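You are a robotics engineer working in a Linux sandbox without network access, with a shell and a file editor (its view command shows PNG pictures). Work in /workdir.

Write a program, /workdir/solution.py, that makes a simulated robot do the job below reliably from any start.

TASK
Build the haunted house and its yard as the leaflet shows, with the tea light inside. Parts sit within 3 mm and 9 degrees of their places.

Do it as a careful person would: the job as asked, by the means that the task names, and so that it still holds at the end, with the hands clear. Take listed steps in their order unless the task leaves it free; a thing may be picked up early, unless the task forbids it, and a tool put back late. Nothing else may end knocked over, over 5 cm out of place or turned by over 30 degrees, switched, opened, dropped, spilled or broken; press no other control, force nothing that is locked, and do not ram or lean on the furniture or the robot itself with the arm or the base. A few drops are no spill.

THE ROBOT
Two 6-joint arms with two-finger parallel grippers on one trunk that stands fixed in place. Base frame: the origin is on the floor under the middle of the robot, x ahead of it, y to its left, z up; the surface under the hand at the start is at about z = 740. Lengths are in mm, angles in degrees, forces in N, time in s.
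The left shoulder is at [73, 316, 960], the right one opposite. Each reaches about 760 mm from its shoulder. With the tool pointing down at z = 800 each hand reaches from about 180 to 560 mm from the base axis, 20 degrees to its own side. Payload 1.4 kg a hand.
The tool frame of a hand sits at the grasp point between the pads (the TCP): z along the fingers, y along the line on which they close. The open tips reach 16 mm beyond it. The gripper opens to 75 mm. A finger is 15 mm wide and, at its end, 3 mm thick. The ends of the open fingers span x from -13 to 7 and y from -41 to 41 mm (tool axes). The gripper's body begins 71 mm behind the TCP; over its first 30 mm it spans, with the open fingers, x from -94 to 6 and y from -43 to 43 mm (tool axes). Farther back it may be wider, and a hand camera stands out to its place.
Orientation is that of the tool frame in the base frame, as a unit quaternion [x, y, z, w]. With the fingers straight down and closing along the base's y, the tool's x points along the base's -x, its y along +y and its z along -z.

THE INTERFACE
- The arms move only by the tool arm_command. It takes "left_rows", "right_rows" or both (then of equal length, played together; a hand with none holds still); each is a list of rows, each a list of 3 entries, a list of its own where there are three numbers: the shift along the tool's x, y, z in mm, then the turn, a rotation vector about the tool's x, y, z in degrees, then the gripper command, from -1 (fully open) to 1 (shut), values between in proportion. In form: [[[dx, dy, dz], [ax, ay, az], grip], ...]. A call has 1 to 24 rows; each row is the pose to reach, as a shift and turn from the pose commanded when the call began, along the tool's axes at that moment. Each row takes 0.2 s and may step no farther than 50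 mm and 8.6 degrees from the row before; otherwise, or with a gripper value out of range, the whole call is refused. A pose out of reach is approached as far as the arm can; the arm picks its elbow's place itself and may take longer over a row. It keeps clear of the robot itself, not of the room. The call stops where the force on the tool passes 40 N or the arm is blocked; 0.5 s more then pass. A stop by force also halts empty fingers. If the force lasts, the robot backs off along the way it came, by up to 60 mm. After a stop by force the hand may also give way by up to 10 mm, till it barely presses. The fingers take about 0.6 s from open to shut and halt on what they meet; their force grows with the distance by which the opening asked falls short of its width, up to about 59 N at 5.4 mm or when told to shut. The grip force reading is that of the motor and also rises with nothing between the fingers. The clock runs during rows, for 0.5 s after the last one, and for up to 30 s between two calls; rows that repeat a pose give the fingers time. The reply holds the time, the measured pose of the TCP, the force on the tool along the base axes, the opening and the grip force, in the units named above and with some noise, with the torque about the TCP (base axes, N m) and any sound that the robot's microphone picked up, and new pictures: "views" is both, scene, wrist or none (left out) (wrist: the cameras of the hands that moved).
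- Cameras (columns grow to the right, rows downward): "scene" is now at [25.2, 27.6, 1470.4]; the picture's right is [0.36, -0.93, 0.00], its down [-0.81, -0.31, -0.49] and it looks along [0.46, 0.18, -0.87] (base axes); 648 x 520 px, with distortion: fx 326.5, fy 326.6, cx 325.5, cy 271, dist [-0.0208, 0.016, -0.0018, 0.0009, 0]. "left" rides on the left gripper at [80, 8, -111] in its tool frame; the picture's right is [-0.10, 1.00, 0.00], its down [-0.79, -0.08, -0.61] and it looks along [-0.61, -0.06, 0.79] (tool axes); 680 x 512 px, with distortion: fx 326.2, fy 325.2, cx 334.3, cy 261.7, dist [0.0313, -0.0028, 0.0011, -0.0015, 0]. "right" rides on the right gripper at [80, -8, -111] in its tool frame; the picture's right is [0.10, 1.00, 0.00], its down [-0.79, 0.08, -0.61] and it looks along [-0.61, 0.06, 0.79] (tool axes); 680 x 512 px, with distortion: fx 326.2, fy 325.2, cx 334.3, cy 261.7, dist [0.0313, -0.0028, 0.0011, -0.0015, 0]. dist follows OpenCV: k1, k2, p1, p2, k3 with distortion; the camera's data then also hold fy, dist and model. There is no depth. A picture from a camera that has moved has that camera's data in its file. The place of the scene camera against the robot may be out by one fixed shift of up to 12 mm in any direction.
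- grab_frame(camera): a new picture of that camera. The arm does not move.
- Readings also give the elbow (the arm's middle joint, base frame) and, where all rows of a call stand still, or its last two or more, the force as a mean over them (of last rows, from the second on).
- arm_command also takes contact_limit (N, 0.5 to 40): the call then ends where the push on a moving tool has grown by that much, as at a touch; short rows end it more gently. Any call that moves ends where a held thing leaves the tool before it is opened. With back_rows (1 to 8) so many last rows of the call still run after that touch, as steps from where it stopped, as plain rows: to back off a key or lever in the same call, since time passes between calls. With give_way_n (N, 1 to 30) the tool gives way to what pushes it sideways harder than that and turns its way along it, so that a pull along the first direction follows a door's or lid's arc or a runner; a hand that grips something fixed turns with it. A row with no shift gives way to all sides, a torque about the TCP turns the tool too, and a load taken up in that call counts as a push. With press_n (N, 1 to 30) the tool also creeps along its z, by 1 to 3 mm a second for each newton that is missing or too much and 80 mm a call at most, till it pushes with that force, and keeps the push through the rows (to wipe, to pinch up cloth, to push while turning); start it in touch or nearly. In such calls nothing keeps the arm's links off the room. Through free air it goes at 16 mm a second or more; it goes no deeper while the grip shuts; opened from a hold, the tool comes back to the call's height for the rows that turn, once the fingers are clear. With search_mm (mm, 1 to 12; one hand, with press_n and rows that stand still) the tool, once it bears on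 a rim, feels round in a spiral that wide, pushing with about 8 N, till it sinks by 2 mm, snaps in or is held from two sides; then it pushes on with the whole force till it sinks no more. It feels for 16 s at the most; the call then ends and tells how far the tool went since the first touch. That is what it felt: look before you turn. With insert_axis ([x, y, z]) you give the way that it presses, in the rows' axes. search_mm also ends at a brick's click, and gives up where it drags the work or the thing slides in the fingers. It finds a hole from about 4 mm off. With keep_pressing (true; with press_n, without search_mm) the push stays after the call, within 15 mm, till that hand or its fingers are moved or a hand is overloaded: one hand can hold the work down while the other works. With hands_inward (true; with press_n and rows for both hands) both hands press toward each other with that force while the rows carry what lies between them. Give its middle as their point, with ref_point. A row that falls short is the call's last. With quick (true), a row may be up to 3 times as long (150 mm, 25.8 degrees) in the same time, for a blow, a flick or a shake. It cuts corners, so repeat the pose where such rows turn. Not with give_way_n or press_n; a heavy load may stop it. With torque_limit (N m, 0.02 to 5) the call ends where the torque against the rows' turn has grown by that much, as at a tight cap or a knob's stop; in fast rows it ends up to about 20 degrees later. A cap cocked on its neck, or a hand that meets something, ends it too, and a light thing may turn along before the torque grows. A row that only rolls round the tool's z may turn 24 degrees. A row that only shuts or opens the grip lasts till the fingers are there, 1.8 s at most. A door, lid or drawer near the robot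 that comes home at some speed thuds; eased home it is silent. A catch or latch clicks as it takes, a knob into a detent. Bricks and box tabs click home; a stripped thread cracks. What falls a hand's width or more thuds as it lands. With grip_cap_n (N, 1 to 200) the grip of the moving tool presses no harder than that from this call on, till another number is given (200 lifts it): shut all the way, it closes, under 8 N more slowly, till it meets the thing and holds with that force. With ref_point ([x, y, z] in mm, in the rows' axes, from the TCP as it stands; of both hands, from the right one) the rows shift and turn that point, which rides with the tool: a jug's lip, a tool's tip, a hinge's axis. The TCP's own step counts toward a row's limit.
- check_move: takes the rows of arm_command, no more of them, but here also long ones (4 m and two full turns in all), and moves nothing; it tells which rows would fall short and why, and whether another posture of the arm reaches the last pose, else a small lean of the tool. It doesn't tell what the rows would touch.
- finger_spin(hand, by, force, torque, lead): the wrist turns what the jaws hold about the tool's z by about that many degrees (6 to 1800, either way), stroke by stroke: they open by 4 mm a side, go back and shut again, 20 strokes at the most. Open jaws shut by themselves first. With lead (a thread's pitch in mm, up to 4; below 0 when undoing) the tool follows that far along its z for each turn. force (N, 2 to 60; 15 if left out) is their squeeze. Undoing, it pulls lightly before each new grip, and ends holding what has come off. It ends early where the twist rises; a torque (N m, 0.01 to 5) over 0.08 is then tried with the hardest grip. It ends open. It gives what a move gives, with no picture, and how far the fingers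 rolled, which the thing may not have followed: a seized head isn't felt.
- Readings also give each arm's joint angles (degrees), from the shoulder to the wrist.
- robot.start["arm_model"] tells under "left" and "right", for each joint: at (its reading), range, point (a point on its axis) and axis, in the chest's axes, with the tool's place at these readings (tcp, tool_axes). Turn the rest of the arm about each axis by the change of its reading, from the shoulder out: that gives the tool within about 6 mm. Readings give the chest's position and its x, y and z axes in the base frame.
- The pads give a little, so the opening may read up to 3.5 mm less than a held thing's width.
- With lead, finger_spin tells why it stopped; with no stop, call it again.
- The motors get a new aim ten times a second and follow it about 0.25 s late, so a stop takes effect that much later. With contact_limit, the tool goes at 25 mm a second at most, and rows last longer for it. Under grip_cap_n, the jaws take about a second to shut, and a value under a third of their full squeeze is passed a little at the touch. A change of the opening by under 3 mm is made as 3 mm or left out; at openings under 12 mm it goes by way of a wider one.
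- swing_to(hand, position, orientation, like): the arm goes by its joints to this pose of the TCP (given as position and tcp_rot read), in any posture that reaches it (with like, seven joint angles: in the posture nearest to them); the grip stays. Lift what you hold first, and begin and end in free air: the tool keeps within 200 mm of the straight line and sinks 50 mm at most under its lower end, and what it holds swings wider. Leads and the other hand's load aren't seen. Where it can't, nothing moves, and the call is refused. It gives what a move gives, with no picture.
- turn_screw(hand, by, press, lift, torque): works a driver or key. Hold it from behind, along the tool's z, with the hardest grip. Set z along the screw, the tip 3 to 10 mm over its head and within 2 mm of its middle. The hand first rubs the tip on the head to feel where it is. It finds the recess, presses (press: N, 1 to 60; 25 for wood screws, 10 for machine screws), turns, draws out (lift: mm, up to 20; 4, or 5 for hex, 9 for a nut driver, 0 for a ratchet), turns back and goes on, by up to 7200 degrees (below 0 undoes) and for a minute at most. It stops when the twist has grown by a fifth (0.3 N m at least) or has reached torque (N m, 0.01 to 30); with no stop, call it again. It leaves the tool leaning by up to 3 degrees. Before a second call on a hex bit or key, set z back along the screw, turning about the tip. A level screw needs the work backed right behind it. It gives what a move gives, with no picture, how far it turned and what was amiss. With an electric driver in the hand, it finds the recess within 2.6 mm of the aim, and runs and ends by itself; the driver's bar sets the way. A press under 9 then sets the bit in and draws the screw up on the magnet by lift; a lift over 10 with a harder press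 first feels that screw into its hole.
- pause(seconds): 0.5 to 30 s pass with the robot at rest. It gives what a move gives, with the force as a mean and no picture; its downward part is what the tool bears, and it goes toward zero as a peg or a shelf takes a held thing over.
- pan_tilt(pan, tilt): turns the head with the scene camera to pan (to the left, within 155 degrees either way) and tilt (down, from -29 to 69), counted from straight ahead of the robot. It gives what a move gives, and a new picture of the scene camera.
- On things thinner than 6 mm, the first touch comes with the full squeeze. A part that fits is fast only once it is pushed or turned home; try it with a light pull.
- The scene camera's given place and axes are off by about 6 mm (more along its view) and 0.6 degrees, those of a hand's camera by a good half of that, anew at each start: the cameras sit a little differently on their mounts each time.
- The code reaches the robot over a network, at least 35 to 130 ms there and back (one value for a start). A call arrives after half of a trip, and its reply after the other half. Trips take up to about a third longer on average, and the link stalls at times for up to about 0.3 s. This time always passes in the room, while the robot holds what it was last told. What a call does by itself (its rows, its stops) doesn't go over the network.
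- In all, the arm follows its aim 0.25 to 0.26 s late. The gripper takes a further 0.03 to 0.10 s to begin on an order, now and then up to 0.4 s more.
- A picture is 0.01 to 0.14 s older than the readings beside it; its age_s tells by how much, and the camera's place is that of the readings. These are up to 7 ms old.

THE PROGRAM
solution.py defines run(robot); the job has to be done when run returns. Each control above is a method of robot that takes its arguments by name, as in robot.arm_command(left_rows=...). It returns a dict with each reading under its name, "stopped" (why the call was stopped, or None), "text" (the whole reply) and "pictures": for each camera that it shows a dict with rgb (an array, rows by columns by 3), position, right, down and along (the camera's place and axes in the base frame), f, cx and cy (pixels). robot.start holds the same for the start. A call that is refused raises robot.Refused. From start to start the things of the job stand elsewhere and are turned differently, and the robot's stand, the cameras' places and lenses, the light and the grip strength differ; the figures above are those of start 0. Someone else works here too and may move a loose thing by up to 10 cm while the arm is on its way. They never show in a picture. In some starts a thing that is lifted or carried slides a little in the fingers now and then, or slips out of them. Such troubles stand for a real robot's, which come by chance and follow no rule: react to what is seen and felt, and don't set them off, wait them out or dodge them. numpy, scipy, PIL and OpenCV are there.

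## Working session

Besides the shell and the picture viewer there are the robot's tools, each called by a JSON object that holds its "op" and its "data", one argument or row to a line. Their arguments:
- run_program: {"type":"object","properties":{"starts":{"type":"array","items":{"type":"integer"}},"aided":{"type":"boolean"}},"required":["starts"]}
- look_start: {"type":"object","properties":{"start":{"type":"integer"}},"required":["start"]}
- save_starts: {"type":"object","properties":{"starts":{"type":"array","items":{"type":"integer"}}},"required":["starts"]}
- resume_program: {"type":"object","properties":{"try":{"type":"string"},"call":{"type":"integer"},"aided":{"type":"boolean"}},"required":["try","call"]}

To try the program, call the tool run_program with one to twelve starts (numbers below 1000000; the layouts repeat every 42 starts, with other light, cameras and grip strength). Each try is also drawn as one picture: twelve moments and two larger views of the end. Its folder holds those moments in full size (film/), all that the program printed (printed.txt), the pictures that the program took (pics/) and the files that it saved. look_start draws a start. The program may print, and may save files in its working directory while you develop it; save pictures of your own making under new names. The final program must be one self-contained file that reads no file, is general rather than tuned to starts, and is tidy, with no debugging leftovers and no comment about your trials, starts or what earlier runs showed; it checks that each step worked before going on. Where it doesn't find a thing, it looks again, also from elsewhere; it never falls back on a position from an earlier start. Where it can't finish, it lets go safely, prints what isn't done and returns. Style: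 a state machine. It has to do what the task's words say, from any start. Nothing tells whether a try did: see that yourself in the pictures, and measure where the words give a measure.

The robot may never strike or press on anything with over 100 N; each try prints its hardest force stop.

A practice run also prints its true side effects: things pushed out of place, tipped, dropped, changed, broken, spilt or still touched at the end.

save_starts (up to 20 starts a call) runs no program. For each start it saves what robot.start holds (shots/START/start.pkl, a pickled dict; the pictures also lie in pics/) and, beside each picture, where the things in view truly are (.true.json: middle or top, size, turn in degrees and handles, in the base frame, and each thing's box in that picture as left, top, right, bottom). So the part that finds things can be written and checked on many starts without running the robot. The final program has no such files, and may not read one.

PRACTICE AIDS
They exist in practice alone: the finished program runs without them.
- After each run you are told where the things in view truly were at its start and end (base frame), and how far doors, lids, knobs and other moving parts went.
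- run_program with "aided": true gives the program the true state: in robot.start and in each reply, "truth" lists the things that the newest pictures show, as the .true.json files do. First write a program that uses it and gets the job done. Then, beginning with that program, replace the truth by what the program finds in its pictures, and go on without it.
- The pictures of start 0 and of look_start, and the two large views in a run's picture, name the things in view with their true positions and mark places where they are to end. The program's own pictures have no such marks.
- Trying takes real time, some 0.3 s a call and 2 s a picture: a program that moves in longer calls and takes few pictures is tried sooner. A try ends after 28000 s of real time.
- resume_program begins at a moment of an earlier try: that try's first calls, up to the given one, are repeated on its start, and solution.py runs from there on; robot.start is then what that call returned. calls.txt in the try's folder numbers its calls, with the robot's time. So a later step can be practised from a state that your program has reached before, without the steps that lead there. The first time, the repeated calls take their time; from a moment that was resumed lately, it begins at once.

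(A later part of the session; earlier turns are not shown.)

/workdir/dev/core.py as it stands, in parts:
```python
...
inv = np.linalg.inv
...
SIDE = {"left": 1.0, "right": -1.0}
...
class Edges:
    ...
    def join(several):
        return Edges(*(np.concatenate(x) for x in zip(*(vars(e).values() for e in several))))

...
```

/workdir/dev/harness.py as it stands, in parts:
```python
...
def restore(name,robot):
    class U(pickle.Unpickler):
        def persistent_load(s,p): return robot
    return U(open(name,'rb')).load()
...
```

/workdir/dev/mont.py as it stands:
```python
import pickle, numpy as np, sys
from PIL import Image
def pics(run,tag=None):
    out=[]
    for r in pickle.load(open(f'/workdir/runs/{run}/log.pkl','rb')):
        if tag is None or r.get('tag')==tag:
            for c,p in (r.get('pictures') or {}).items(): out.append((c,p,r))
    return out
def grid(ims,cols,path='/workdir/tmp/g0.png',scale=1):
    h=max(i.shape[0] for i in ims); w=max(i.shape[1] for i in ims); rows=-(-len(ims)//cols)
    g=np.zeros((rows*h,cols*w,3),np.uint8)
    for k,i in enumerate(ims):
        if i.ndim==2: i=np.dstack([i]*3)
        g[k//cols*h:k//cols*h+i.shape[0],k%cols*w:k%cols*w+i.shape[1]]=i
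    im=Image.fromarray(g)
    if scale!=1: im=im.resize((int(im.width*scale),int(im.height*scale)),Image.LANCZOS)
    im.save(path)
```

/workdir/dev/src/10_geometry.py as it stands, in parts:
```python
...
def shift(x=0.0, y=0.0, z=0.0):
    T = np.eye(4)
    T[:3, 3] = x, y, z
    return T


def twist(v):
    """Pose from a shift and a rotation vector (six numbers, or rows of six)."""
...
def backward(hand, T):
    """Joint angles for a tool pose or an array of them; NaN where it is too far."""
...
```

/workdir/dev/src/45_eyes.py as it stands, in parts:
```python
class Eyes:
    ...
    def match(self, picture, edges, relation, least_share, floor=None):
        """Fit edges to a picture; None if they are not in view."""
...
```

```bash
cd /workdir/dev; python3 show.py 021_start10 49:tea 54:tea 55:tea 60:tea; cp ../tmp/g0.png ../tmp/g1.png; ./lg 021_start22 58 90 -m -f | grep -v 'base: ok\|rack: ok' | cut -c1-150 | head -50; ./lg 021_start9 28 60 -m -f | grep -v 'rack: ok' | cut -c1-150
```

```text
119#58 l tea light: ok sh 0.88 am 32 su 1 d [0.3 0.1 -0.4 0.4 -0.6 -0.0]
119#58 r tea light: ok sh 0.67 am 40 su 1 d [-0.4 0.1 -0.0 -0.0 0.8 0.0]
119#58 GLANCE press_home tea light aim [0.0 -0.0] read [1.3 1.5 1.0] seen [0.6 2.2 0.9] state [0.6 2.2 0.9 0.7 0.1 -0.4]
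119#58 INSERT tea light right flat manner 0 OK 5s
121#59 r relax<let_gox2 w 36.3 state [1.1 1.9 2.0 0.3 -0.0 -0.3]
123#60 r jaws<let_gox2 w 47.4 state [0.8 1.0 0.9 0.2 -0.1 -0.2]
125#61 r slide<withdrawx7 w 47.4
125#61 CHECK tea light cpu 37
125#62 l tea light: ok sh 0.94 am 58 su 1 d [0.5 1.5 0.4 0.1 -1.4 0.0]
125#62 offset tea light [1.5 1.4]
125#62 l tea light: ok sh 0.94 am 58 su 2 d [0.2 1.5 0.2 0.0 -0.2 0.0]
125#62 PLAN tea light cpu 37
125#62 hop tea light left grasp 55 cost 3.3 to place
125#62 PICK tea light cpu 38
130#63 r travel<parkx11 w 47.4
133#64 l travel<gox12 w 55.0
133#65 l tea light: ok sh 0.77 am 60 su 0 d [-0.0 -0.1 0.2 -0.0 -0.1 0.2]
135#66 l slide<take_holdx6 w 55.0
135#67 l fingers: NO sh 0.42 am 39 su 0 d [0.0 -0.0 0.0 0.0 -0.0 0.0]
135#67 l tea light: ok sh 0.76 am 61 su 0 d [-0.1 -0.0 0.0 0.0 -0.0 0.2]
136#68 l slide<settlex2 w 55.0
138#69 l jaws<take_holdx2 w 36.1
140#70 l slide<draw_outx4 w 36.1
140#70 drawn tea light True shortfall -0.8
140#70 CARRY tea light cpu 40
143#71 l travel<gox13 w 36.1
143#71 FIT tea light cpu 40
149#72 r travel<post_watcherx21 w 47.4
149#73 r tea light: ok sh 0.63 am 19 su 2 d [1.1 1.2 0.4 0.3 0.2 -0.2]
149#74 l tea light: ok sh 0.79 am 45 su 9 d [1.6 -0.9 4.7 -11.9 -20.6 -0.0]
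153#75 l slide<hoverx9 w 36.1 state [-2.5 -0.2 12.5 8.6 0.3 0.4] edge [-2.4 0.0 1.7]
154#76 l slide<settlex2 w 36.1 state [0.9 2.4 14.8 9.2 -0.2 -0.2] edge [0.9 -2.6 3.7]
156#77 l slide<landx4 w 36.1 state [-0.2 1.6 11.2 9.3 0.2 0.1] edge [-0.2 -1.8 0.2]
156#79 l tea light: ok sh 0.72 am 38 su 1 d [0.4 0.1 -0.2 -0.2 -0.7 -0.2]
156#79 GLANCE land tea light aim [0.0 -2.2] read [0.0 -1.6 0.2] seen [0.2 -2.6 1.1] state [0.2 2.3 12.2 9.3 -0.5 -0.0]
160#80 l follow<hookx13 w 36.1 state [1.3 0.8 9.4 4.3 0.4 -0.1] edge [1.2 -0.8 0.0]
160#82 l tea light: ok sh 0.75 am 40 su 1 d [0.4 0.1 0.1 -0.2 -0.6 -0.2]
160#82 GLANCE hook tea light aim [0.0 -2.2] read [1.2 -1.0 0.0] seen [0.7 -2.0 2.3] state [0.7 1.9 11.7 4.4 0.1 -0.1]
164#83 l follow<wigglex13 w 36.1 state [0.5 0.9 9.2 2.6 -0.1 0.9] edge [0.8 -0.9 0.3]
164#85 l tea light: ok sh 0.76 am 40 su 1 d [0.4 0.0 -0.2 -0.4 -0.6 -0.1]
164#85 GLANCE hook tea light aim [0.0 -2.2] read [1.6 -1.8 0.3] seen [0.4 -2.0 2.0] state [0.1 2.0 10.8 2.5 -0.4 0.9]
164#85 INSERT tea light left recess manner -1 FAIL 15s
166#86 l slide<draw_outx3 w 36.1 state [0.4 2.2 20.4 2.7 0.1 0.8] edge [0.6 -2.3 11.5]
166#86 drawn tea light True shortfall -0.4
167#87 l slide<back_outx4 w 36.1 state [-1.0 1.4 23.2 8.6 -0.2 -0.1] edge [-1.1 -1.6 12.4]
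167#89 l tea light: ok sh 0.63 am 34 su 0 d [0.3 -0.1 -0.5 -0.4 -0.6 -0.0]
170#90 l slide<hoverx2 w 36.1 state [0.2 1.6 14.6 9.1 -0.5 -0.1] edge [0.2 -1.9 3.6]
83#28 r base: ok sh 1.00 am 209 su 2 d [0.2 -0.8 -1.1 -0.1 -0.0 0.1]
83#28 r tea light: ok sh 0.94 am 81 su 3 d [0.4 -0.3 -0.3 0.3 -0.0 0.0]
85#29 r slide<take_holdx6 w 55.0
85#30 r base: ok sh 0.96 am 147 su 9 d [0.2 -1.5 -2.5 -0.2 -0.1 0.1]
85#30 r tea light: ok sh 0.78 am 54 su 3 d [-0.4 0.0 0.4 -0.2 0.1 -0.0]
88#31 r jaws<take_holdx2 w 36.0
89#32 r slide<draw_outx4 w 36.0
89#32 drawn tea light True shortfall 0.7
89#32 CARRY tea light cpu 45
93#33 r travel<gox17 w 36.0
93#33 FIT tea light cpu 46
98#34 l travel<post_watcherx16 w 74.9
98#35 l base: ok sh 0.86 am 277 su 6 d [-4.8 17.0 -0.9 0.1 0.1 0.5]
98#35 l tea light: NO sh 0.36 am 13 su 24 d [-13.5 -1.8 -2.0 -0.6 0.9 0.4]
98#36 r base: NO sh 0.08 am 27 su 1 d [-0.3 1.7 0.1 0.0 0.0 -0.1]
98#36 r tea light: NO sh 0.42 am 24 su 1 d [0.3 0.3 -0.1 -0.3 0.6 0.0]
102#37 l travel<post_watcherx5 w 74.9
102#38 l base: ok sh 0.86 am 318 su 1 d [-0.5 0.3 -0.5 0.1 0.1 0.1]
102#38 l tea light: NO sh 0.19 am 7 su 2 d [1.8 -2.4 1.2 0.0 -0.1 -0.3]
102#39 r base: NO sh 0.07 am 24 su 1 d [-0.5 1.7 0.1 0.0 0.0 -0.1]
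102#39 r tea light: NO sh 0.46 am 26 su 1 d [0.3 0.3 -0.1 -0.3 0.6 0.0]
110#41 l travel<post_watcherx25 w 74.9
110#42 l base: ok sh 0.83 am 358 su 5 d [-0.2 -1.7 -3.2 -0.4 0.4 -0.1]
110#42 l tea light: NO sh 0.19 am 6 su 1 d [0.1 2.7 0.2 0.1 -0.2 0.2]
110#43 r base: NO sh 0.08 am 25 su 1 d [-1.2 1.8 0.1 0.0 0.0 -0.0]
110#43 r tea light: NO sh 0.39 am 22 su 1 d [0.2 0.3 -0.0 -0.2 0.5 0.0]
113#44 r slide<hoverx3 w 36.0 state [-3.5 0.4 13.5 -9.1 0.2 0.2] edge [-3.6 0.2 2.5]
114#45 r slide<settlex2 w 36.0 state [-0.6 -2.0 13.7 -9.1 0.2 0.2] edge [-0.6 -2.3 2.7]
116#46 r slide<landx4 w 36.0 state [-1.8 -2.5 7.2 -9.1 0.3 -0.1] edge [-1.8 -2.8 -3.9]
116#48 l base: ok sh 0.90 am 363 su 2 d [0.2 0.6 -0.1 0.1 0.1 0.1]
116#48 r base: NO sh 0.30 am 89 su 16 d [6.6 -11.2 -5.2 -2.0 -1.5 0.4]
116#48 l tea light: NO sh 0.45 am 10 su 1 d [0.6 2.3 -0.2 0.3 -0.6 0.1]
116#48 r tea light: NO sh 0.48 am 23 su 1 d [0.1 0.2 -0.0 -0.7 1.0 0.1]
116#48 GLANCE land tea light aim [0.0 -2.2] read [-1.9 -2.6 -3.9] seen [-1.9 -2.6 -3.9] state [-2.0 -2.3 7.2 -9.1 0.3 -0.2]
120#49 r follow<hookx13 w 36.0 state [-6.4 2.7 0.2 -3.3 0.8 0.7] edge [-6.6 2.7 -8.9]
121#50 r follow<press_homex4 w 36.0 state [-5.7 2.3 -0.9 -0.1 0.9 0.8] edge [-5.9 2.3 -9.0]
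121#52 l base: ok sh 0.94 am 368 su 1 d [0.1 0.3 -0.1 0.0 0.1 0.1]
121#52 r base: ok sh 0.55 am 175 su 35 d [6.4 -18.7 -6.0 -2.1 -0.9 -0.5]
121#52 l tea light: ok sh 0.77 am 14 su 0 d [-0.6 -0.4 0.3 -0.3 0.5 -0.0]
121#52 r tea light: ok sh 0.57 am 33 su 3 d [0.2 0.4 0.1 -0.0 0.5 0.1]
121#52 GLANCE press_home tea light aim [0.0 -2.2] read [-6.0 2.3 -9.0] seen [11.8 9.2 0.3] state [12.2 9.2 8.2 0.5 -0.1 1.2]
126#53 r follow<wigglex13 w 36.0 state [-2.5 -0.1 -1.4 -0.0 0.3 0.7] edge [-2.7 -0.1 -9.4]
126#55 l base: ok sh 0.94 am 367 su 0 d [-0.1 0.1 -0.0 0.0 0.0 0.1]
126#55 r base: ok sh 0.67 am 200 su 53 d [2.7 -18.9 -7.9 -1.5 -0.6 -1.4]
126#55 l tea light: ok sh 0.80 am 23 su 1 d [1.1 0.6 0.0 0.5 -1.0 -0.0]
126#55 r tea light: NO sh 0.49 am 27 su 1 d [-0.7 0.1 -0.0 -0.1 1.0 0.2]
126#55 GLANCE press_home tea light aim [0.0 -2.2] read [-2.7 -0.2 -9.4] seen [16.0 4.5 0.9] state [16.6 4.5 8.5 1.2 -2.3 1.9]
130#56 r follow<wigglex13 w 36.0 state [-4.0 -1.9 -1.4 -0.5 0.7 0.6] edge [-4.2 -1.9 -9.6]
130#58 l base: ok sh 0.91 am 360 su 1 d [0.1 -0.3 -0.1 0.0 0.0 -0.1]
130#58 r base: ok sh 0.69 am 211 su 54 d [4.0 -19.2 -7.9 -1.6 -0.3 -0.9]
130#58 l tea light: ok sh 0.78 am 22 su 0 d [-0.3 -0.4 0.4 0.1 -0.4 -0.1]
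130#58 r tea light: NO sh 0.49 am 28 su 4 d [0.1 0.4 0.5 0.3 -0.7 0.1]
130#58 GLANCE press_home tea light aim [0.0 -2.2] read [-3.8 -1.8 -9.6] seen [14.3 2.8 0.6] state [14.8 2.8 8.6 -0.1 -1.4 1.5]
130#58 INSERT tea light right recess manner 1 FAIL 20s
132#59 r slide<back_outx2 w 36.0 state [-0.1 0.2 -0.8 0.3 -0.0 -0.2] edge [-0.1 0.2 -8.7]
134#60 r slide<draw_outx5 w 36.0 state [-0.5 -1.6 17.6 0.3 0.2 -0.3] edge [-0.4 -1.6 9.7]
134#60 drawn tea light True shortfall 2.4
```

View /workdir/tmp/g1.png

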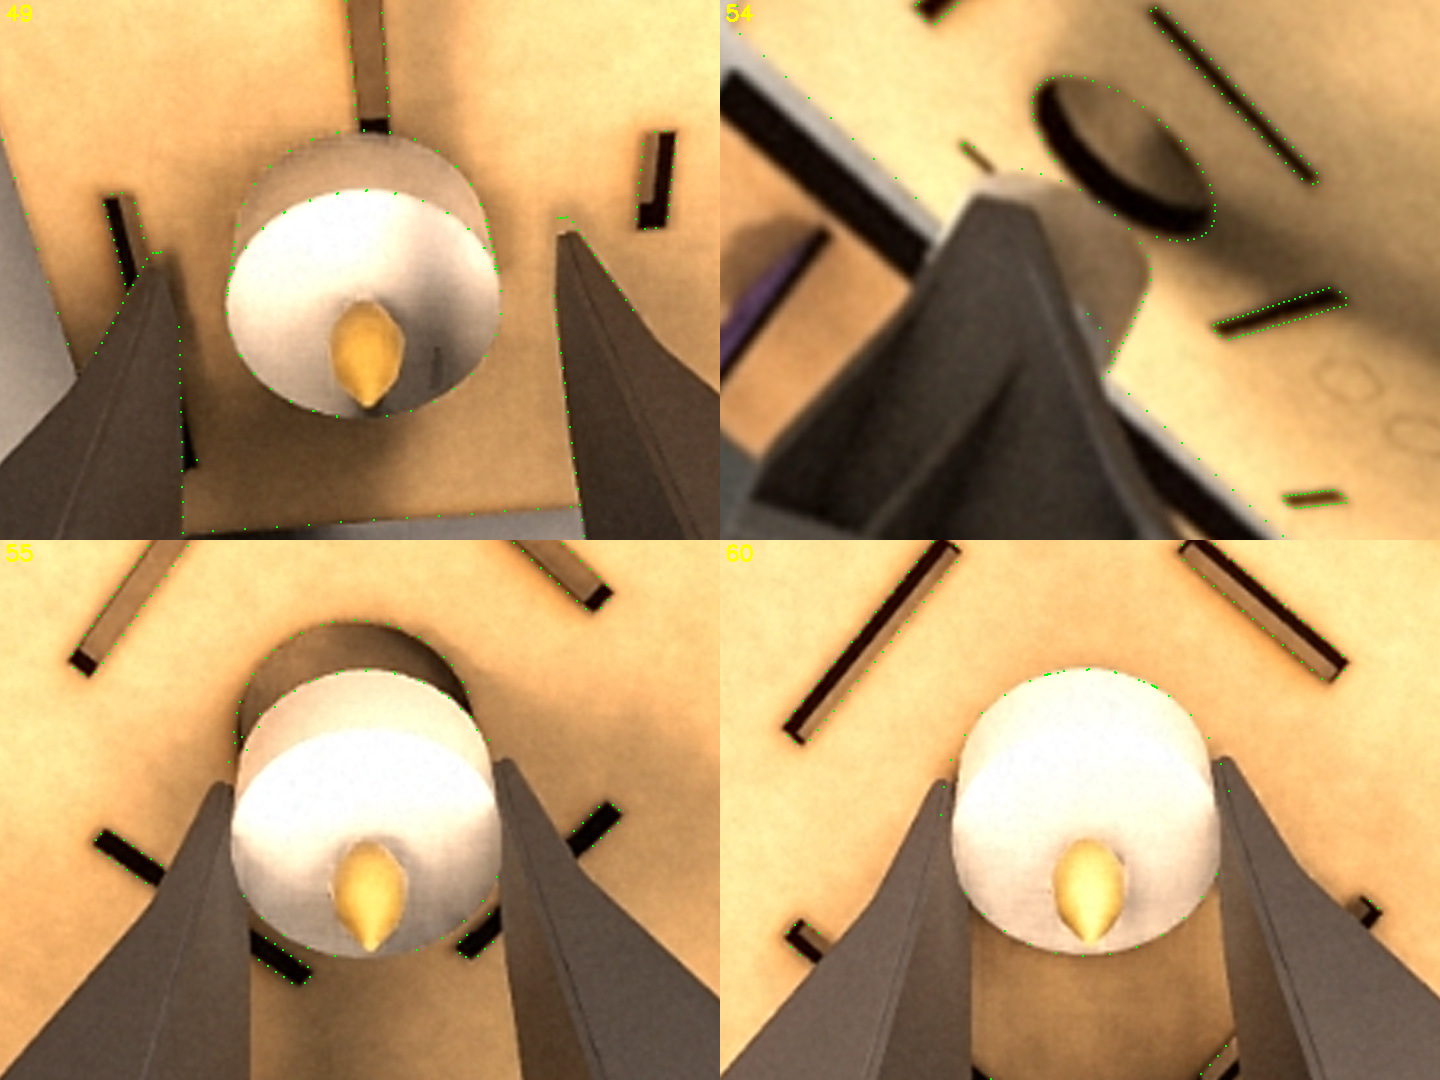

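```bash
cd /workdir/dev; ./lg 021_start9 0 28 -m -f -a | cut -c1-150;  ./lg 021_start9 60 100 -f | grep -v 'tea' | cut -c1-150 | head -30
```

```text
0#0 SURVEY tea light cpu 1
2#1 l travel<parkx9 w 74.9
5#2 r travel<parkx9 w 74.9
5#3 s base: ok sh 0.94 am 214 su 0 d [-4.5 -0.4 -3.0 0.1 0.2 -1.1]
5#3 s left rack: ok sh 0.85 am 504 su 1 d [0.2 -6.0 1.0 0.1 0.1 -0.0]
5#3 s right rack: ok sh 0.83 am 263 su 53 d [45.6 -15.4 4.4 -0.1 -0.5 20.6]
5#3 s left roof board: ok sh 0.87 am 63 su 1 d [-1.6 -3.2 0.5 -0.8 0.4 5.1]
5#3 s right roof board: ok sh 0.82 am 59 su 3 d [-6.8 1.5 1.5 -0.6 1.9 7.8]
5#3 s tea light: ok sh 1.00 am 17 su 0 d [-0.5 0.5 0.1 -0.9 -1.6 -0.0]
5#3 at base [494.2 25.8 752.0] yaw -89.1 tilt 0.0
5#3 at left rack [445.8 306.9 752.0] yaw -90.0 tilt 0.0
5#3 at right rack [445.4 -248.9 752.0] yaw -93.2 tilt 0.0
5#3 at left roof board [371.0 -270.4 752.1] yaw 89.0 tilt 0.9
5#3 at right roof board [336.4 -140.7 753.4] yaw 163.8 tilt 2.0
5#3 at tea light [372.8 -346.6 748.1] yaw 0.0 tilt 1.9
5#3 CALIBRATE tea light cpu 8
16#4 l travel<gox14 w 74.9
16#5 l base: ok sh 0.79 am 451 su 11 d [18.4 -17.5 -0.4 -1.0 -0.7 0.7]
16#5 l left rack: ok sh 0.77 am 187 su 2 d [-0.1 1.4 0.4 -0.0 0.0 -0.0]
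16#5 l right rack: ok sh 0.92 am 358 su 3 d [-0.3 1.2 -0.1 -0.0 0.0 0.4]
19#6 l travel<gox6 w 74.9
19#7 l base: ok sh 0.90 am 500 su 6 d [0.6 -2.6 1.4 -0.3 -0.2 -0.1]
19#7 l left rack: ok sh 0.58 am 123 su 2 d [0.0 -0.2 -1.1 0.0 -0.2 -0.0]
19#7 l right rack: ok sh 0.92 am 335 su 3 d [0.3 -0.3 0.7 -0.0 -0.1 -0.0]
23#8 l travel<gox11 w 74.9
23#9 l base: ok sh 0.84 am 434 su 3 d [1.6 1.0 2.1 0.4 -0.3 -0.1]
23#9 l left rack: ok sh 0.82 am 192 su 2 d [-0.3 -0.2 0.8 -0.1 0.1 0.0]
23#9 l right rack: ok sh 0.90 am 163 su 1 d [-0.1 0.1 0.5 -0.0 -0.0 0.1]
26#10 l travel<gox8 w 74.9
26#11 l base: ok sh 0.85 am 502 su 3 d [2.6 0.3 0.4 0.0 -0.3 -0.1]
26#11 l left rack: ok sh 0.96 am 137 su 5 d [0.3 -0.9 0.7 -0.1 0.1 0.0]
26#11 l right rack: ok sh 0.98 am 152 su 0 d [-0.0 -0.0 0.0 -0.0 -0.0 0.0]
31#12 l travel<parkx17 w 74.9
34#13 r travel<gox15 w 74.9
34#14 r base: ok sh 0.94 am 581 su 22 d [-10.3 -1.7 24.2 5.9 2.3 2.6]
34#14 r left rack: ok sh 0.67 am 495 su 4 d [9.1 -17.8 1.5 -0.1 0.3 -1.0]
34#14 r right rack: ok sh 0.80 am 323 su 14 d [6.6 -35.1 0.3 0.0 -0.0 -3.2]
39#15 r travel<gox4 w 74.9
39#16 r base: ok sh 0.95 am 555 su 14 d [-8.1 7.2 5.7 1.2 0.8 0.6]
39#16 r left rack: ok sh 0.84 am 595 su 13 d [-3.7 -1.2 1.0 0.1 0.2 0.4]
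39#16 r right rack: ok sh 0.92 am 142 su 3 d [-0.7 1.5 -0.4 0.0 0.0 0.1]
43#17 r travel<gox11 w 74.9
43#18 r base: ok sh 0.90 am 499 su 11 d [-0.5 -11.1 -3.6 -0.2 -0.2 -0.0]
43#18 r left rack: ok sh 0.99 am 158 su 2 d [-1.0 -10.6 0.0 0.0 0.0 0.3]
46#19 r travel<gox7 w 74.9
46#20 r base: ok sh 0.92 am 571 su 17 d [-4.6 2.1 4.2 0.7 0.8 -0.5]
46#20 r left rack: ok sh 0.91 am 466 su 12 d [-3.1 2.9 0.6 -0.0 0.1 -0.7]
46#20 r right rack: ok sh 1.00 am 38 su 2 d [-1.6 0.4 -0.2 -0.0 0.0 0.1]
50#21 r travel<gox8 w 74.9
50#22 r base: ok sh 0.91 am 117 su 12 d [0.7 3.8 0.1 0.1 -0.4 0.0]
50#22 r left rack: ok sh 0.96 am 27 su 1 d [0.3 -0.3 -0.1 -0.0 -0.0 -0.0]
50#22 r right rack: ok sh 0.89 am 508 su 5 d [0.1 -6.5 1.0 -0.1 -0.1 -0.1]
50#22 r left roof board: ok sh 0.82 am 285 su 25 d [-3.3 27.6 1.3 0.8 0.4 -0.8]
50#22 r left roof board: ok sh 0.82 am 275 su 2 d [-0.0 0.0 1.7 0.6 0.3 0.0]
66#23 r travel<gox15 w 74.9
66#24 r base: ok sh 0.92 am 326 su 3 d [-0.2 8.5 1.1 0.1 0.0 -0.0]
66#24 r left rack: ok sh 0.80 am 173 su 25 d [0.8 6.9 0.5 -0.1 0.0 -0.4]
66#24 r right rack: ok sh 0.78 am 324 su 29 d [-0.1 2.2 2.4 0.0 -0.3 0.3]
66#24 r right roof board: ok sh 0.71 am 165 su 41 d [21.4 9.2 9.2 10.7 -17.2 -0.8]
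66#24 r right roof board: ok sh 0.62 am 214 su 1 d [-0.2 0.1 1.7 0.2 -0.1 0.3]
79#25 r travel<gox7 w 74.9
79#26 r base: ok sh 0.94 am 69 su 14 d [3.4 0.1 -3.6 -0.2 -0.4 -0.4]
79#26 r left rack: ok sh 0.98 am 44 su 1 d [0.3 0.1 -0.4 0.0 -0.0 0.0]
79#26 r right rack: ok sh 0.93 am 637 su 19 d [1.7 1.8 0.9 0.1 -0.1 0.3]
79#26 r tea light: ok sh 0.95 am 77 su 34 d [-24.3 -1.4 -0.6 0.0 -0.9 -0.4]
79#26 r tea light: ok sh 0.95 am 77 su 0 d [-0.1 -0.0 -0.0 0.1 -0.6 -0.0]
79#26 at base [469.7 19.0 751.8] yaw -89.3 tilt 0.0
79#26 at left rack [422.1 300.0 752.1] yaw -90.0 tilt 0.0
79#26 at right rack [421.2 -254.5 752.1] yaw -92.9 tilt 0.0
79#26 at left roof board [346.4 -276.0 753.2] yaw 88.9 tilt 0.5
79#26 at right roof board [312.2 -147.2 753.3] yaw 163.7 tilt 0.2
79#26 at tea light [347.4 -350.8 752.0] yaw 0.0 tilt 0.6
79#26 ARRANGE tea light cpu 43
79#26 at base [469.7 19.0 751.8] yaw -89.3 tilt 0.0
79#26 at left rack [422.1 300.0 752.1] yaw -90.0 tilt 0.0
79#26 at right rack [421.2 -254.5 752.1] yaw -92.9 tilt 0.0
79#26 at left roof board [346.4 -276.0 753.2] yaw 88.9 tilt 0.5
79#26 at right roof board [312.2 -147.2 753.3] yaw 163.7 tilt 0.2
79#26 at tea light [347.4 -350.8 752.0] yaw 0.0 tilt 0.6
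79#26 PLAN tea light cpu 44
79#26 hop tea light right grasp 10 cost 4.1 to place
79#26 PICK tea light cpu 44
83#27 r travel<gox6 w 55.0
83#28 r base: ok sh 1.00 am 209 su 2 d [0.2 -0.8 -1.1 -0.1 -0.0 0.1]
83#28 r left rack: ok sh 0.86 am 406 su 1 d [-0.0 -0.3 0.4 0.0 0.0 -0.0]
83#28 r right rack: ok sh 0.93 am 511 su 13 d [1.8 -0.1 0.0 -0.0 0.0 0.0]
83#28 r tea light: ok sh 0.94 am 81 su 3 d [0.4 -0.3 -0.3 0.3 -0.0 0.0]
135#62 l base: ok sh 0.94 am 401 su 0 d [-0.0 0.2 -0.0 0.0 0.0 -0.0]
135#63 r base: NO sh 0.06 am 20 su 1 d [0.6 2.3 0.1 0.0 0.0 -0.2]
140#65 l base: ok sh 0.87 am 424 su 1 d [-0.8 0.2 -0.2 -0.1 0.1 0.1]
140#66 r base: NO sh 0.07 am 22 su 1 d [0.5 2.0 0.1 0.0 0.0 -0.2]
149#68 l base: ok sh 0.84 am 319 su 5 d [1.0 -1.7 -0.3 -0.1 -0.0 -0.2]
149#69 r base: NO sh 0.06 am 22 su 10 d [1.3 5.8 0.1 0.1 0.0 -0.4]
153#73 l base: ok sh 0.85 am 302 su 1 d [0.2 -0.3 -0.1 0.1 0.0 -0.0]
153#73 r base: ok sh 0.83 am 253 su 34 d [6.3 -13.3 -5.0 -1.1 -0.4 -1.5]
156#77 l base: ok sh 0.84 am 302 su 1 d [-0.0 -0.0 -0.1 0.0 0.0 0.0]
156#77 r base: ok sh 0.77 am 235 su 41 d [6.9 -14.4 -6.7 -1.2 -0.6 -1.4]
162#83 l base: ok sh 0.83 am 295 su 1 d [-0.3 0.1 -0.1 0.0 0.0 0.1]
162#83 r base: ok sh 0.75 am 233 su 39 d [7.0 -14.4 -6.1 -1.3 -0.6 -1.6]
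167#88 l base: ok sh 0.85 am 307 su 1 d [0.2 0.4 -0.0 0.0 0.0 0.0]
167#88 r base: ok sh 0.77 am 232 su 46 d [6.9 -15.1 -6.9 -1.2 -0.5 -1.6]
170#91 l base: ok sh 0.86 am 320 su 0 d [0.1 -0.4 -0.0 0.0 0.0 -0.1]
170#92 r base: ok sh 0.75 am 252 su 49 d [7.3 -15.0 -4.7 -0.6 -0.7 -2.4]
178#99 l base: ok sh 0.87 am 320 su 3 d [-5.4 12.4 -0.1 0.0 0.0 2.4]
178#99 r base: ok sh 0.74 am 238 su 38 d [5.2 -12.7 -2.7 -0.7 -0.1 -1.7]
```

```bash
cd /workdir/dev; ./lg 021_start22 18 50 -m -f -a | cut -c1-150; ./lg 021_start21 0 36 -f -a | cut -c1-150 | tail -42
```

```text
41#18 r base: ok sh 0.90 am 518 su 3 d [-0.4 -0.2 2.0 0.2 0.2 0.1]
41#18 r left rack: ok sh 0.92 am 400 su 0 d [-0.0 0.1 0.1 -0.0 0.0 -0.0]
41#18 r right rack: ok sh 0.89 am 93 su 2 d [0.1 -0.4 0.5 0.0 -0.1 -0.1]
43#19 r travel<gox7 w 75.0
43#20 r base: ok sh 0.90 am 495 su 4 d [-1.7 -1.3 0.0 -0.2 0.3 0.1]
43#20 r left rack: ok sh 0.86 am 208 su 1 d [0.1 0.4 -0.2 0.1 -0.0 -0.0]
43#20 r right rack: ok sh 0.96 am 136 su 7 d [0.4 -0.5 0.6 0.0 -0.1 -0.1]
47#21 r travel<gox11 w 75.0
47#22 r right rack: ok sh 0.88 am 452 su 4 d [0.9 -2.8 -1.4 -0.5 -0.2 0.2]
47#22 r left roof board: ok sh 0.82 am 278 su 0 d [-1.2 0.2 0.9 -0.2 -0.4 -0.2]
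47#22 r left roof board: ok sh 0.82 am 277 su 1 d [0.0 0.0 1.3 -0.1 -0.5 0.0]
51#23 r travel<gox6 w 75.0
51#24 r base: ok sh 0.88 am 87 su 1 d [0.2 -0.9 -0.8 -0.1 -0.1 0.1]
51#24 r right rack: ok sh 0.92 am 265 su 2 d [-0.0 -0.5 0.5 -0.1 -0.0 -0.0]
51#24 r right roof board: ok sh 0.79 am 269 su 13 d [0.6 -1.5 1.8 -1.6 16.9 0.2]
56#25 r travel<gox7 w 75.0
56#26 r right rack: ok sh 0.77 am 262 su 4 d [-0.5 -0.2 -0.3 -0.0 -0.1 0.3]
56#26 r tea light: ok sh 0.88 am 73 su 1 d [-3.1 3.5 0.7 -0.6 -0.3 -0.0]
56#26 r tea light: ok sh 0.87 am 72 su 0 d [-0.1 0.0 1.3 -0.5 -0.2 0.0]
56#26 at base [524.6 155.8 751.8] yaw -92.5 tilt 0.0
56#26 at left rack [489.0 424.4 752.1] yaw -91.6 tilt 0.0
56#26 at right rack [472.4 -117.7 752.1] yaw -88.9 tilt 0.0
56#26 at left roof board [402.9 -131.2 753.2] yaw -89.0 tilt 0.4
56#26 at right roof board [328.9 -15.2 754.3] yaw 176.0 tilt 17.0
56#26 at tea light [404.7 -219.4 753.2] yaw 0.0 tilt 0.6
56#26 ARRANGE tea light cpu 22
56#26 at base [524.6 155.8 751.8] yaw -92.5 tilt 0.0
56#26 at left rack [489.0 424.4 752.1] yaw -91.6 tilt 0.0
56#26 at right rack [472.4 -117.7 752.1] yaw -88.9 tilt 0.0
56#26 at left roof board [402.9 -131.2 753.2] yaw -89.0 tilt 0.4
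56#26 at right roof board [328.9 -15.2 754.3] yaw 176.0 tilt 17.0
56#26 at tea light [404.7 -219.4 753.2] yaw 0.0 tilt 0.6
56#26 PLAN tea light cpu 24
56#26 hop tea light right grasp 14 cost 8.3 to stop right rack [-70.0 -70.0]
56#26 PICK tea light cpu 26
64#27 r travel<gox12 w 55.0
64#28 r base: ok sh 0.95 am 195 su 3 d [1.1 -0.6 -2.4 -0.2 -0.3 -0.0]
64#28 r left rack: ok sh 0.87 am 82 su 0 d [0.0 0.1 0.1 -0.1 0.0 -0.0]
64#28 r right rack: ok sh 0.89 am 259 su 8 d [1.1 -0.1 0.1 -0.1 0.0 -0.0]
64#28 r tea light: ok sh 0.94 am 72 su 1 d [0.3 0.1 -0.3 0.1 -0.1 0.0]
66#29 r slide<take_holdx6 w 55.0
66#30 r base: ok sh 0.99 am 135 su 2 d [0.4 -0.7 -1.3 -0.1 -0.1 0.0]
66#30 r right rack: ok sh 0.86 am 130 su 1 d [-0.2 0.0 0.0 -0.0 0.0 -0.0]
66#30 r tea light: NO sh 0.00 am 0 su 0 d [-0.0 0.0 -0.0 0.0 0.0 -0.0]
70#31 r jaws<take_holdx2 w 0.0
70#31 PRINT pick: the tea light is not between the fingers
70#31 RECOVER tea light cpu 27
71#32 r relax<let_gox2 w 0.0
72#33 r jaws<let_gox2 w 47.8
74#34 r slide<withdrawx7 w 47.8
74#34 CALIBRATE tea light cpu 27
74#34 at base [524.5 155.6 751.8] yaw -92.5 tilt 0.0
74#34 at left rack [488.9 424.2 752.1] yaw -91.6 tilt 0.0
74#34 at right rack [472.4 -118.0 752.1] yaw -88.9 tilt 0.0
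74#34 at left roof board [402.8 -131.2 753.1] yaw -89.0 tilt 0.5
74#34 at right roof board [328.9 -15.3 754.4] yaw 176.0 tilt 16.9
74#34 at tea light [404.7 -219.5 752.9] yaw 0.0 tilt 0.6
74#34 PLAN tea light cpu 27
74#34 hop tea light right grasp 24 cost 8.3 to stop right rack [-70.0 -70.0]
74#34 PICK tea light cpu 29
78#35 r travel<gox6 w 54.7
78#36 r right rack: ok sh 0.94 am 374 su 3 d [0.8 0.1 0.2 -0.0 -0.1 -0.0]
78#36 r tea light: NO sh 0.02 am 1 su 0 d [0.0 -0.0 -0.0 -0.0 -0.0 0.0]
78#36 PRINT pick: the tea light is not where it was
78#36 RECOVER tea light cpu 30
78#36 SURVEY tea light cpu 30
81#37 l travel<parkx8 w 75.0
85#38 r travel<parkx17 w 54.7
85#39 s base: ok sh 0.84 am 222 su 0 d [-0.1 0.1 -0.2 -0.0 -0.0 -0.0]
85#39 s left rack: ok sh 0.82 am 495 su 0 d [0.1 0.0 0.2 0.0 0.0 0.0]
85#39 s right rack: ok sh 0.76 am 268 su 1 d [0.2 -0.3 0.6 0.0 -0.0 -0.0]
85#39 s tea light: ok sh 1.00 am 19 su 1 d [-3.3 0.8 -2.1 -1.9 -2.8 -0.0]
85#39 at base [524.5 155.5 751.8] yaw -92.5 tilt 0.0
85#39 at left rack [488.8 424.2 752.1] yaw -91.6 tilt 0.0
85#39 at right rack [472.5 -118.1 752.1] yaw -88.9 tilt 0.0
85#39 at left roof board [402.9 -131.3 753.1] yaw -89.0 tilt 0.5
85#39 at right roof board [329.0 -15.4 754.3] yaw 176.0 tilt 16.9
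85#39 at tea light [446.2 -222.9 745.9] yaw 0.0 tilt 3.4
85#39 CALIBRATE tea light cpu 30
90#40 r travel<gox15 w 54.7
90#41 r right rack: ok sh 0.91 am 555 su 1 d [-0.0 -1.0 -0.5 -0.2 0.0 0.0]
90#41 r tea light: ok sh 0.91 am 73 su 2 d [-4.2 3.4 0.3 0.0 -0.5 0.0]
90#41 r tea light: ok sh 0.91 am 72 su 0 d [0.0 0.0 0.8 0.1 -0.5 -0.0]
90#41 at base [524.7 155.4 751.8] yaw -92.5 tilt 0.0
90#41 at left rack [489.0 424.0 752.1] yaw -91.6 tilt 0.0
90#41 at right rack [472.6 -118.2 752.1] yaw -88.9 tilt 0.0
90#41 at left roof board [403.0 -131.4 753.1] yaw -89.0 tilt 0.5
90#41 at right roof board [329.1 -15.5 754.3] yaw 176.0 tilt 16.9
90#41 at tea light [442.2 -219.6 752.8] yaw 0.0 tilt 0.5
90#41 PLAN tea light cpu 31
90#41 hop tea light right grasp 44 cost 8.3 to stop right rack [-70.0 -70.0]
90#41 PICK tea light cpu 32
98#43 r travel<gox25 w 54.7
98#44 r base: ok sh 0.92 am 149 su 8 d [1.6 2.3 -2.0 0.1 -0.3 -0.3]
98#44 r left rack: ok sh 1.00 am 72 su 3 d [0.1 -0.8 -0.0 0.0 -0.0 0.1]
98#44 r right rack: ok sh 0.91 am 706 su 4 d [0.2 0.6 0.2 0.0 -0.0 0.1]
98#44 r tea light: ok sh 1.00 am 76 su 1 d [-0.6 -0.1 0.1 0.0 0.4 -0.0]
100#45 r slide<take_holdx6 w 54.7
100#46 r fingers: NO sh 0.49 am 46 su 0 d [0.0 -0.0 0.0 -0.0 -0.0 -0.0]
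100#46 r base: ok sh 0.86 am 61 su 3 d [0.3 1.4 0.1 0.1 0.0 -0.2]
100#46 r right rack: ok sh 0.86 am 394 su 1 d [0.0 0.3 -0.1 0.0 0.0 0.0]
100#46 r tea light: ok sh 0.94 am 75 su 1 d [-0.3 0.0 -0.2 0.1 0.2 -0.0]
102#47 r slide<settlex2 w 54.7
102#48 r slide<settlex2 w 54.7
104#49 r jaws<take_holdx2 w 36.3
106#50 r slide<draw_outx4 w 36.3
106#50 drawn tea light True shortfall 0.8
106#50 CARRY tea light cpu 33
38#15 r left rack: ok sh 0.88 am 69 su 2 d [0.1 -0.1 -0.8 -0.0 -0.1 -0.0]
38#15 r right rack: ok sh 0.96 am 133 su 7 d [0.3 -0.8 1.2 -0.1 -0.1 -0.1]
41#17 r base: ok sh 0.94 am 484 su 6 d [-0.4 -1.7 0.6 0.4 0.3 0.1]
41#17 r left rack: ok sh 0.97 am 250 su 3 d [-0.1 0.2 0.2 0.2 0.1 -0.0]
41#17 r right rack: ok sh 0.92 am 96 su 9 d [-0.6 -0.7 0.5 -0.0 -0.0 -0.1]
43#19 r base: ok sh 0.87 am 507 su 3 d [-0.7 0.1 -0.3 0.2 0.1 0.1]
43#19 r left rack: ok sh 1.00 am 109 su 1 d [0.0 -0.0 0.1 0.1 0.0 -0.0]
43#19 r right rack: ok sh 0.97 am 115 su 1 d [0.1 0.2 -0.3 -0.1 0.1 -0.0]
47#21 r base: ok sh 0.94 am 228 su 16 d [-1.4 -4.0 -0.2 -0.3 -0.1 0.5]
47#21 r right rack: ok sh 0.87 am 194 su 9 d [0.0 -1.0 1.5 -0.2 -0.2 -0.1]
47#21 r left roof board: ok sh 0.77 am 179 su 18 d [4.1 -2.3 1.7 -9.7 -17.5 -0.1]
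47#21 r left roof board: ok sh 0.74 am 233 su 1 d [0.3 -0.1 1.3 0.0 -0.0 0.1]
62#23 r right rack: ok sh 0.83 am 326 su 5 d [0.9 -0.6 0.9 -0.2 -0.3 0.2]
73#25 r base: ok sh 0.93 am 47 su 2 d [0.8 0.0 -1.5 0.0 -0.3 0.0]
73#25 r right rack: ok sh 0.91 am 282 su 3 d [0.2 0.4 0.3 -0.0 -0.0 0.0]
88#28 l base: ok sh 0.97 am 51 su 1 d [-1.5 -0.8 0.1 -0.1 0.2 0.1]
88#28 l right rack: ok sh 0.86 am 362 su 14 d [1.1 -0.0 2.6 -0.1 -0.5 0.2]
97#30 l base: ok sh 1.00 am 49 su 1 d [-0.2 0.5 0.2 -0.0 0.0 -0.0]
97#30 l right rack: ok sh 0.81 am 211 su 1 d [0.3 -0.2 0.3 -0.1 -0.0 -0.0]
97#30 PRINT calibrate: the right roof board is not where it was
97#30 at base [453.8 165.9 751.8] yaw -88.6 tilt 0.0
97#30 at left rack [389.8 447.1 752.1] yaw -92.4 tilt 0.0
97#30 at right rack [383.8 -116.6 752.1] yaw -90.0 tilt 0.0
97#30 at left roof board [312.5 -27.3 753.1] yaw 169.9 tilt 0.0
97#30 at right roof board [314.6 -129.7 750.6] yaw -89.8 tilt 0.7
97#30 at tea light [292.9 -241.0 743.8] yaw 0.1 tilt 5.4
97#30 RECOVER tea light cpu 63
97#30 SURVEY tea light cpu 63
116#33 s base: ok sh 0.89 am 257 su 0 d [-0.2 0.1 -0.2 -0.1 -0.0 -0.0]
116#33 s left rack: ok sh 0.84 am 567 su 0 d [0.1 -0.1 0.1 0.1 0.0 0.0]
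116#33 s right rack: ok sh 0.80 am 312 su 1 d [0.2 -0.2 0.7 -0.0 -0.1 -0.0]
116#33 s right roof board: ok sh 0.86 am 76 su 0 d [-1.7 -0.4 -0.4 0.3 0.0 -3.9]
116#33 at base [453.8 165.8 751.8] yaw -88.6 tilt 0.0
116#33 at left rack [389.9 447.0 752.1] yaw -92.4 tilt 0.0
116#33 at right rack [383.8 -116.7 752.1] yaw -90.0 tilt 0.0
116#33 at left roof board [312.6 -27.4 753.1] yaw 169.9 tilt 0.0
116#33 at right roof board [330.8 -162.9 751.6] yaw -87.9 tilt 0.3
116#33 at tea light [292.9 -240.9 743.6] yaw 0.1 tilt 5.3
116#33 CALIBRATE tea light cpu 65
121#35 r right rack: ok sh 0.84 am 328 su 6 d [-1.0 -2.0 -0.2 -0.2 -0.0 0.1]
121#35 r right roof board: ok sh 0.83 am 194 su 16 d [2.1 -1.9 -0.0 -9.2 -16.7 -0.3]
121#35 r right roof board: ok sh 0.90 am 291 su 0 d [0.1 0.1 0.4 -0.1 -0.5 -0.1]
```

```bash
cd /workdir/dev; cat > fric.py <<'EOF'
from load import *
import glob,re,sys
def pose(r,h):
    T=shift(*r[h+'_position']); T[:3,:3]=Rotation.from_quat(r[h+'_tcp_rot']).as_matrix(); return T
def data(run):
    calls=pickle.load(open(run+'/calls.pkl','rb')); k=run.split('start')[-1]
    who={}
    for l in open(run+'/log.txt'):
        m=re.match(r' *[\d.]+ #(\d+) +[lr] (\S+<\S+)',l)
        if m: who[int(m[1])]=m[2]
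    J=restore0(run); out=[]
    aims=dict(J); last=dict(J)
    for n,meth,kw,r in calls:
        if meth!='arm_command': continue
        h='left' if 'left_rows' in kw else 'right'; rows=kw[h+'_rows']
        cm=[aims[h]@twist([*d,*w]) for d,w,g in rows]; prev=aims[h]; aims[h]=cm[-1]; R=pose(r,h)
        out.append((n,h,who.get(n,'?'),backward(h,np.array([prev]+cm)),backward(h,last[h]),backward(h,R)))
        last[h]=R
        if r['stopped'] or any('reach' in key and r[key] for key in r): aims[h]=R
    return out
def restore0(run):
    s=pickle.load(open(run+'/calls.pkl','rb'))
    # first pose: the other hand's reading stays as it began; take it from the json of the start
    import json
    f=sorted(glob.glob(run+'/ck_*.pkl'))[0]
    import harness
    J,state,n=harness.restore(f,None); aims=dict(J.arms.aims)
    for m,meth,kw,r in reversed([c for c in s if c[0]<=n]):
        if meth=='arm_command':
            h='left' if 'left_rows' in kw else 'right'; d,w,g=kw[h+'_rows'][-1]; aims[h]=aims[h]@inv(twist([*d,*w]))
    return aims
if __name__=='__main__':
  np.set_printoptions(precision=2,suppress=True,linewidth=200,sign=' ')
  for run in sorted(glob.glob(f'/workdir/runs/{sys.argv[1]}')):
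    D=data(run)
    for hand in SIDE:
        rows=[]
        for j in range(6):
            up,dn=[],[]
            for n,h,w,C,q0,q1 in D:
                if h!=hand or not re.match(r'slide<(hover|settle|take_hold|withdraw|back_out)|travel',w): continue
                c=C[:,j]; d=c[-1]-c[max(0,len(c)-4)]
                if abs(q1[j]-q0[j])>0.15 and (w.startswith('slide') and d*(q1[j]-q0[j])>0 or abs(d)>1.2): (up if d>0 else dn).append(c[-1]-q1[j])
            f=lambda v:f'{np.median(v):5.2f}±{np.std(v):.2f}' if len(v)>2 else '     -    '
            rows.append(f(up)+' '+f(dn))
        print(run.split('start')[-1].rjust(2),hand[0],' | '.join(rows))
EOF
python3 fric.py '021_*'
```

```text
10 l  0.10±0.11 -0.10±0.27 |  0.35±0.19 -0.71±0.26 | -0.05±0.33 -0.31±0.32 |  0.68±0.28  0.28±0.55 |  0.38±0.34 -0.22±0.16 |  0.16±0.20 -0.07±0.23
10 r  0.06±0.05 -0.08±0.15 |  0.60±0.47 -0.37±0.27 |  0.46±0.16 -0.53±0.54 |  0.15±0.43 -0.32±0.33 |  0.42±0.13 -0.34±0.09 |  0.07±0.22 -0.15±0.15
16 l  0.10±0.08 -0.20±0.12 |  0.35±0.18 -0.36±0.34 |  0.15±0.36 -0.18±0.45 |  0.23±0.30 -0.06±0.28 |  0.19±0.15 -0.37±0.13 |  0.15±0.23 -0.28±0.14
16 r  0.09±0.07 -0.05±0.20 |  0.40±7.05 -0.39±0.20 |  0.38±7.75 -0.56±0.46 |  0.64±1.37 -0.27±0.07 |  0.04±0.20 -0.29±0.15 |  0.44±28.55 -0.11±0.19
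19 l  0.04±0.08 -0.18±0.08 |  0.49±0.20 -0.54±0.18 |  0.18±0.25 -0.32±0.33 |  0.15±0.24 -0.12±0.26 |  0.19±0.17 -0.31±0.15 |  0.10±0.12 -0.27±0.13
19 r  0.05±0.07 -0.13±0.12 |  0.38±0.05 -0.30±0.26 |  0.18±0.27 -0.30±0.24 |  0.33±0.11 -0.39±0.13 |  0.22±0.12 -0.38±0.21 |  0.14±0.10 -0.24±0.15
20 l  0.16±0.07 -0.14±0.05 |  0.33±0.20 -0.51±0.16 |  0.20±0.29 -0.50±0.29 |  0.37±0.30 -0.17±0.14 |  0.23±0.18 -0.21±0.06 |  0.12±0.07 -0.27±0.19
20 r  0.12±0.06 -0.17±0.10 |  0.32±0.26 -0.32±0.22 |  0.19±0.28 -0.35±0.51 |  0.15±0.35 -0.31±0.42 |  0.12±0.08 -0.46±0.18 |  0.06±0.09 -0.31±0.28
21 l  0.08±0.22 -0.16±0.13 |  0.40±0.17 -0.48±0.14 |  0.37±0.21 -0.02±0.32 |  0.11±0.27 -0.47±0.24 |  0.36±0.16 -0.19±0.16 |  0.15±0.14 -0.31±0.18
21 r  0.15±0.08 -0.27±0.12 |  0.41±0.34 -0.30±0.24 |  0.35±0.29 -0.64±0.34 |  0.25±0.25 -0.30±0.38 |  0.26±0.10 -0.08±0.22 |  0.19±0.13 -0.27±0.12
22 l  0.12±0.11 -0.16±0.23 |  0.47±0.23 -0.26±0.16 | -0.05±0.27 -0.40±0.47 |  0.32±0.34 -0.11±0.33 |  0.35±0.17 -0.12±0.10 |  0.23±0.13 -0.15±0.11
22 r  0.12±0.10 -0.13±0.07 |  0.30±0.11 -0.38±0.25 |  0.16±0.43 -0.24±0.31 |  0.20±0.18 -0.34±0.41 |  0.31±0.12 -0.37±0.09 |  0.32±0.21 -0.24±0.12
24 l  0.15±0.11 -0.13±0.12 |  0.40±0.14 -0.47±0.23 |  0.06±0.14 -0.01±0.35 | -0.04±0.40 -0.18±0.25 |  0.28±0.10 -0.23±0.05 |  0.33±0.22 -0.19±0.26
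24 r  0.07±0.12 -0.13±0.21 |  0.29±0.32 -0.45±0.31 |  0.32±0.34 -0.63±0.66 |  0.49±0.49 -0.22±0.37 |  0.27±0.16 -0.20±0.20 |  0.24±0.13 -0.22±0.22
 7 l  0.09±0.10 -0.21±0.20 |  0.51±0.24 -0.27±0.20 |  0.20±0.25 -0.38±0.58 |  0.26±0.43 -0.14±0.24 |  0.23±0.23 -0.26±0.19 |  0.09±0.11 -0.25±0.25
 7 r  0.09±0.07 -0.19±0.08 |  0.55±0.07 -0.16±0.29 |  0.10±0.17 -0.39±0.14 |  0.29±0.05 -0.25±0.20 |  0.17±0.06 -0.32±0.20 |  0.20±0.15 -0.28±0.11
 8 l  0.29±0.17 -0.03±0.24 |  0.24±0.19 -0.45±0.19 |  0.14±0.26 -0.05±0.35 | -0.07±0.17 -0.19±0.26 | -0.09±0.30 -0.28±0.15 |  0.18±0.17 -0.13±0.19
 8 r  0.12±0.14 -0.13±0.13 |  0.34±0.16 -0.26±0.29 | -0.07±0.37 -0.43±0.40 |  0.26±0.33 -0.31±0.32 |  0.30±0.16 -0.31±0.18 |  0.08±0.14 -0.09±0.13
 9 l  0.15±0.15  0.10±0.30 |  0.46±0.36 -0.33±0.32 |  0.22±0.41 -0.74±0.17 |  0.18±0.19 -0.48±0.32 |  0.44±0.19 -0.10±0.06 |  0.32±0.14 -0.13±0.26
 9 r  0.11±0.15 -0.11±0.29 |  0.40±0.22 -0.40±0.22 |  0.08±0.43 -0.38±0.54 |  0.04±0.43 -0.17±0.33 |  0.25±0.20 -0.03±0.17 |  0.17±0.13 -0.26±0.40
```

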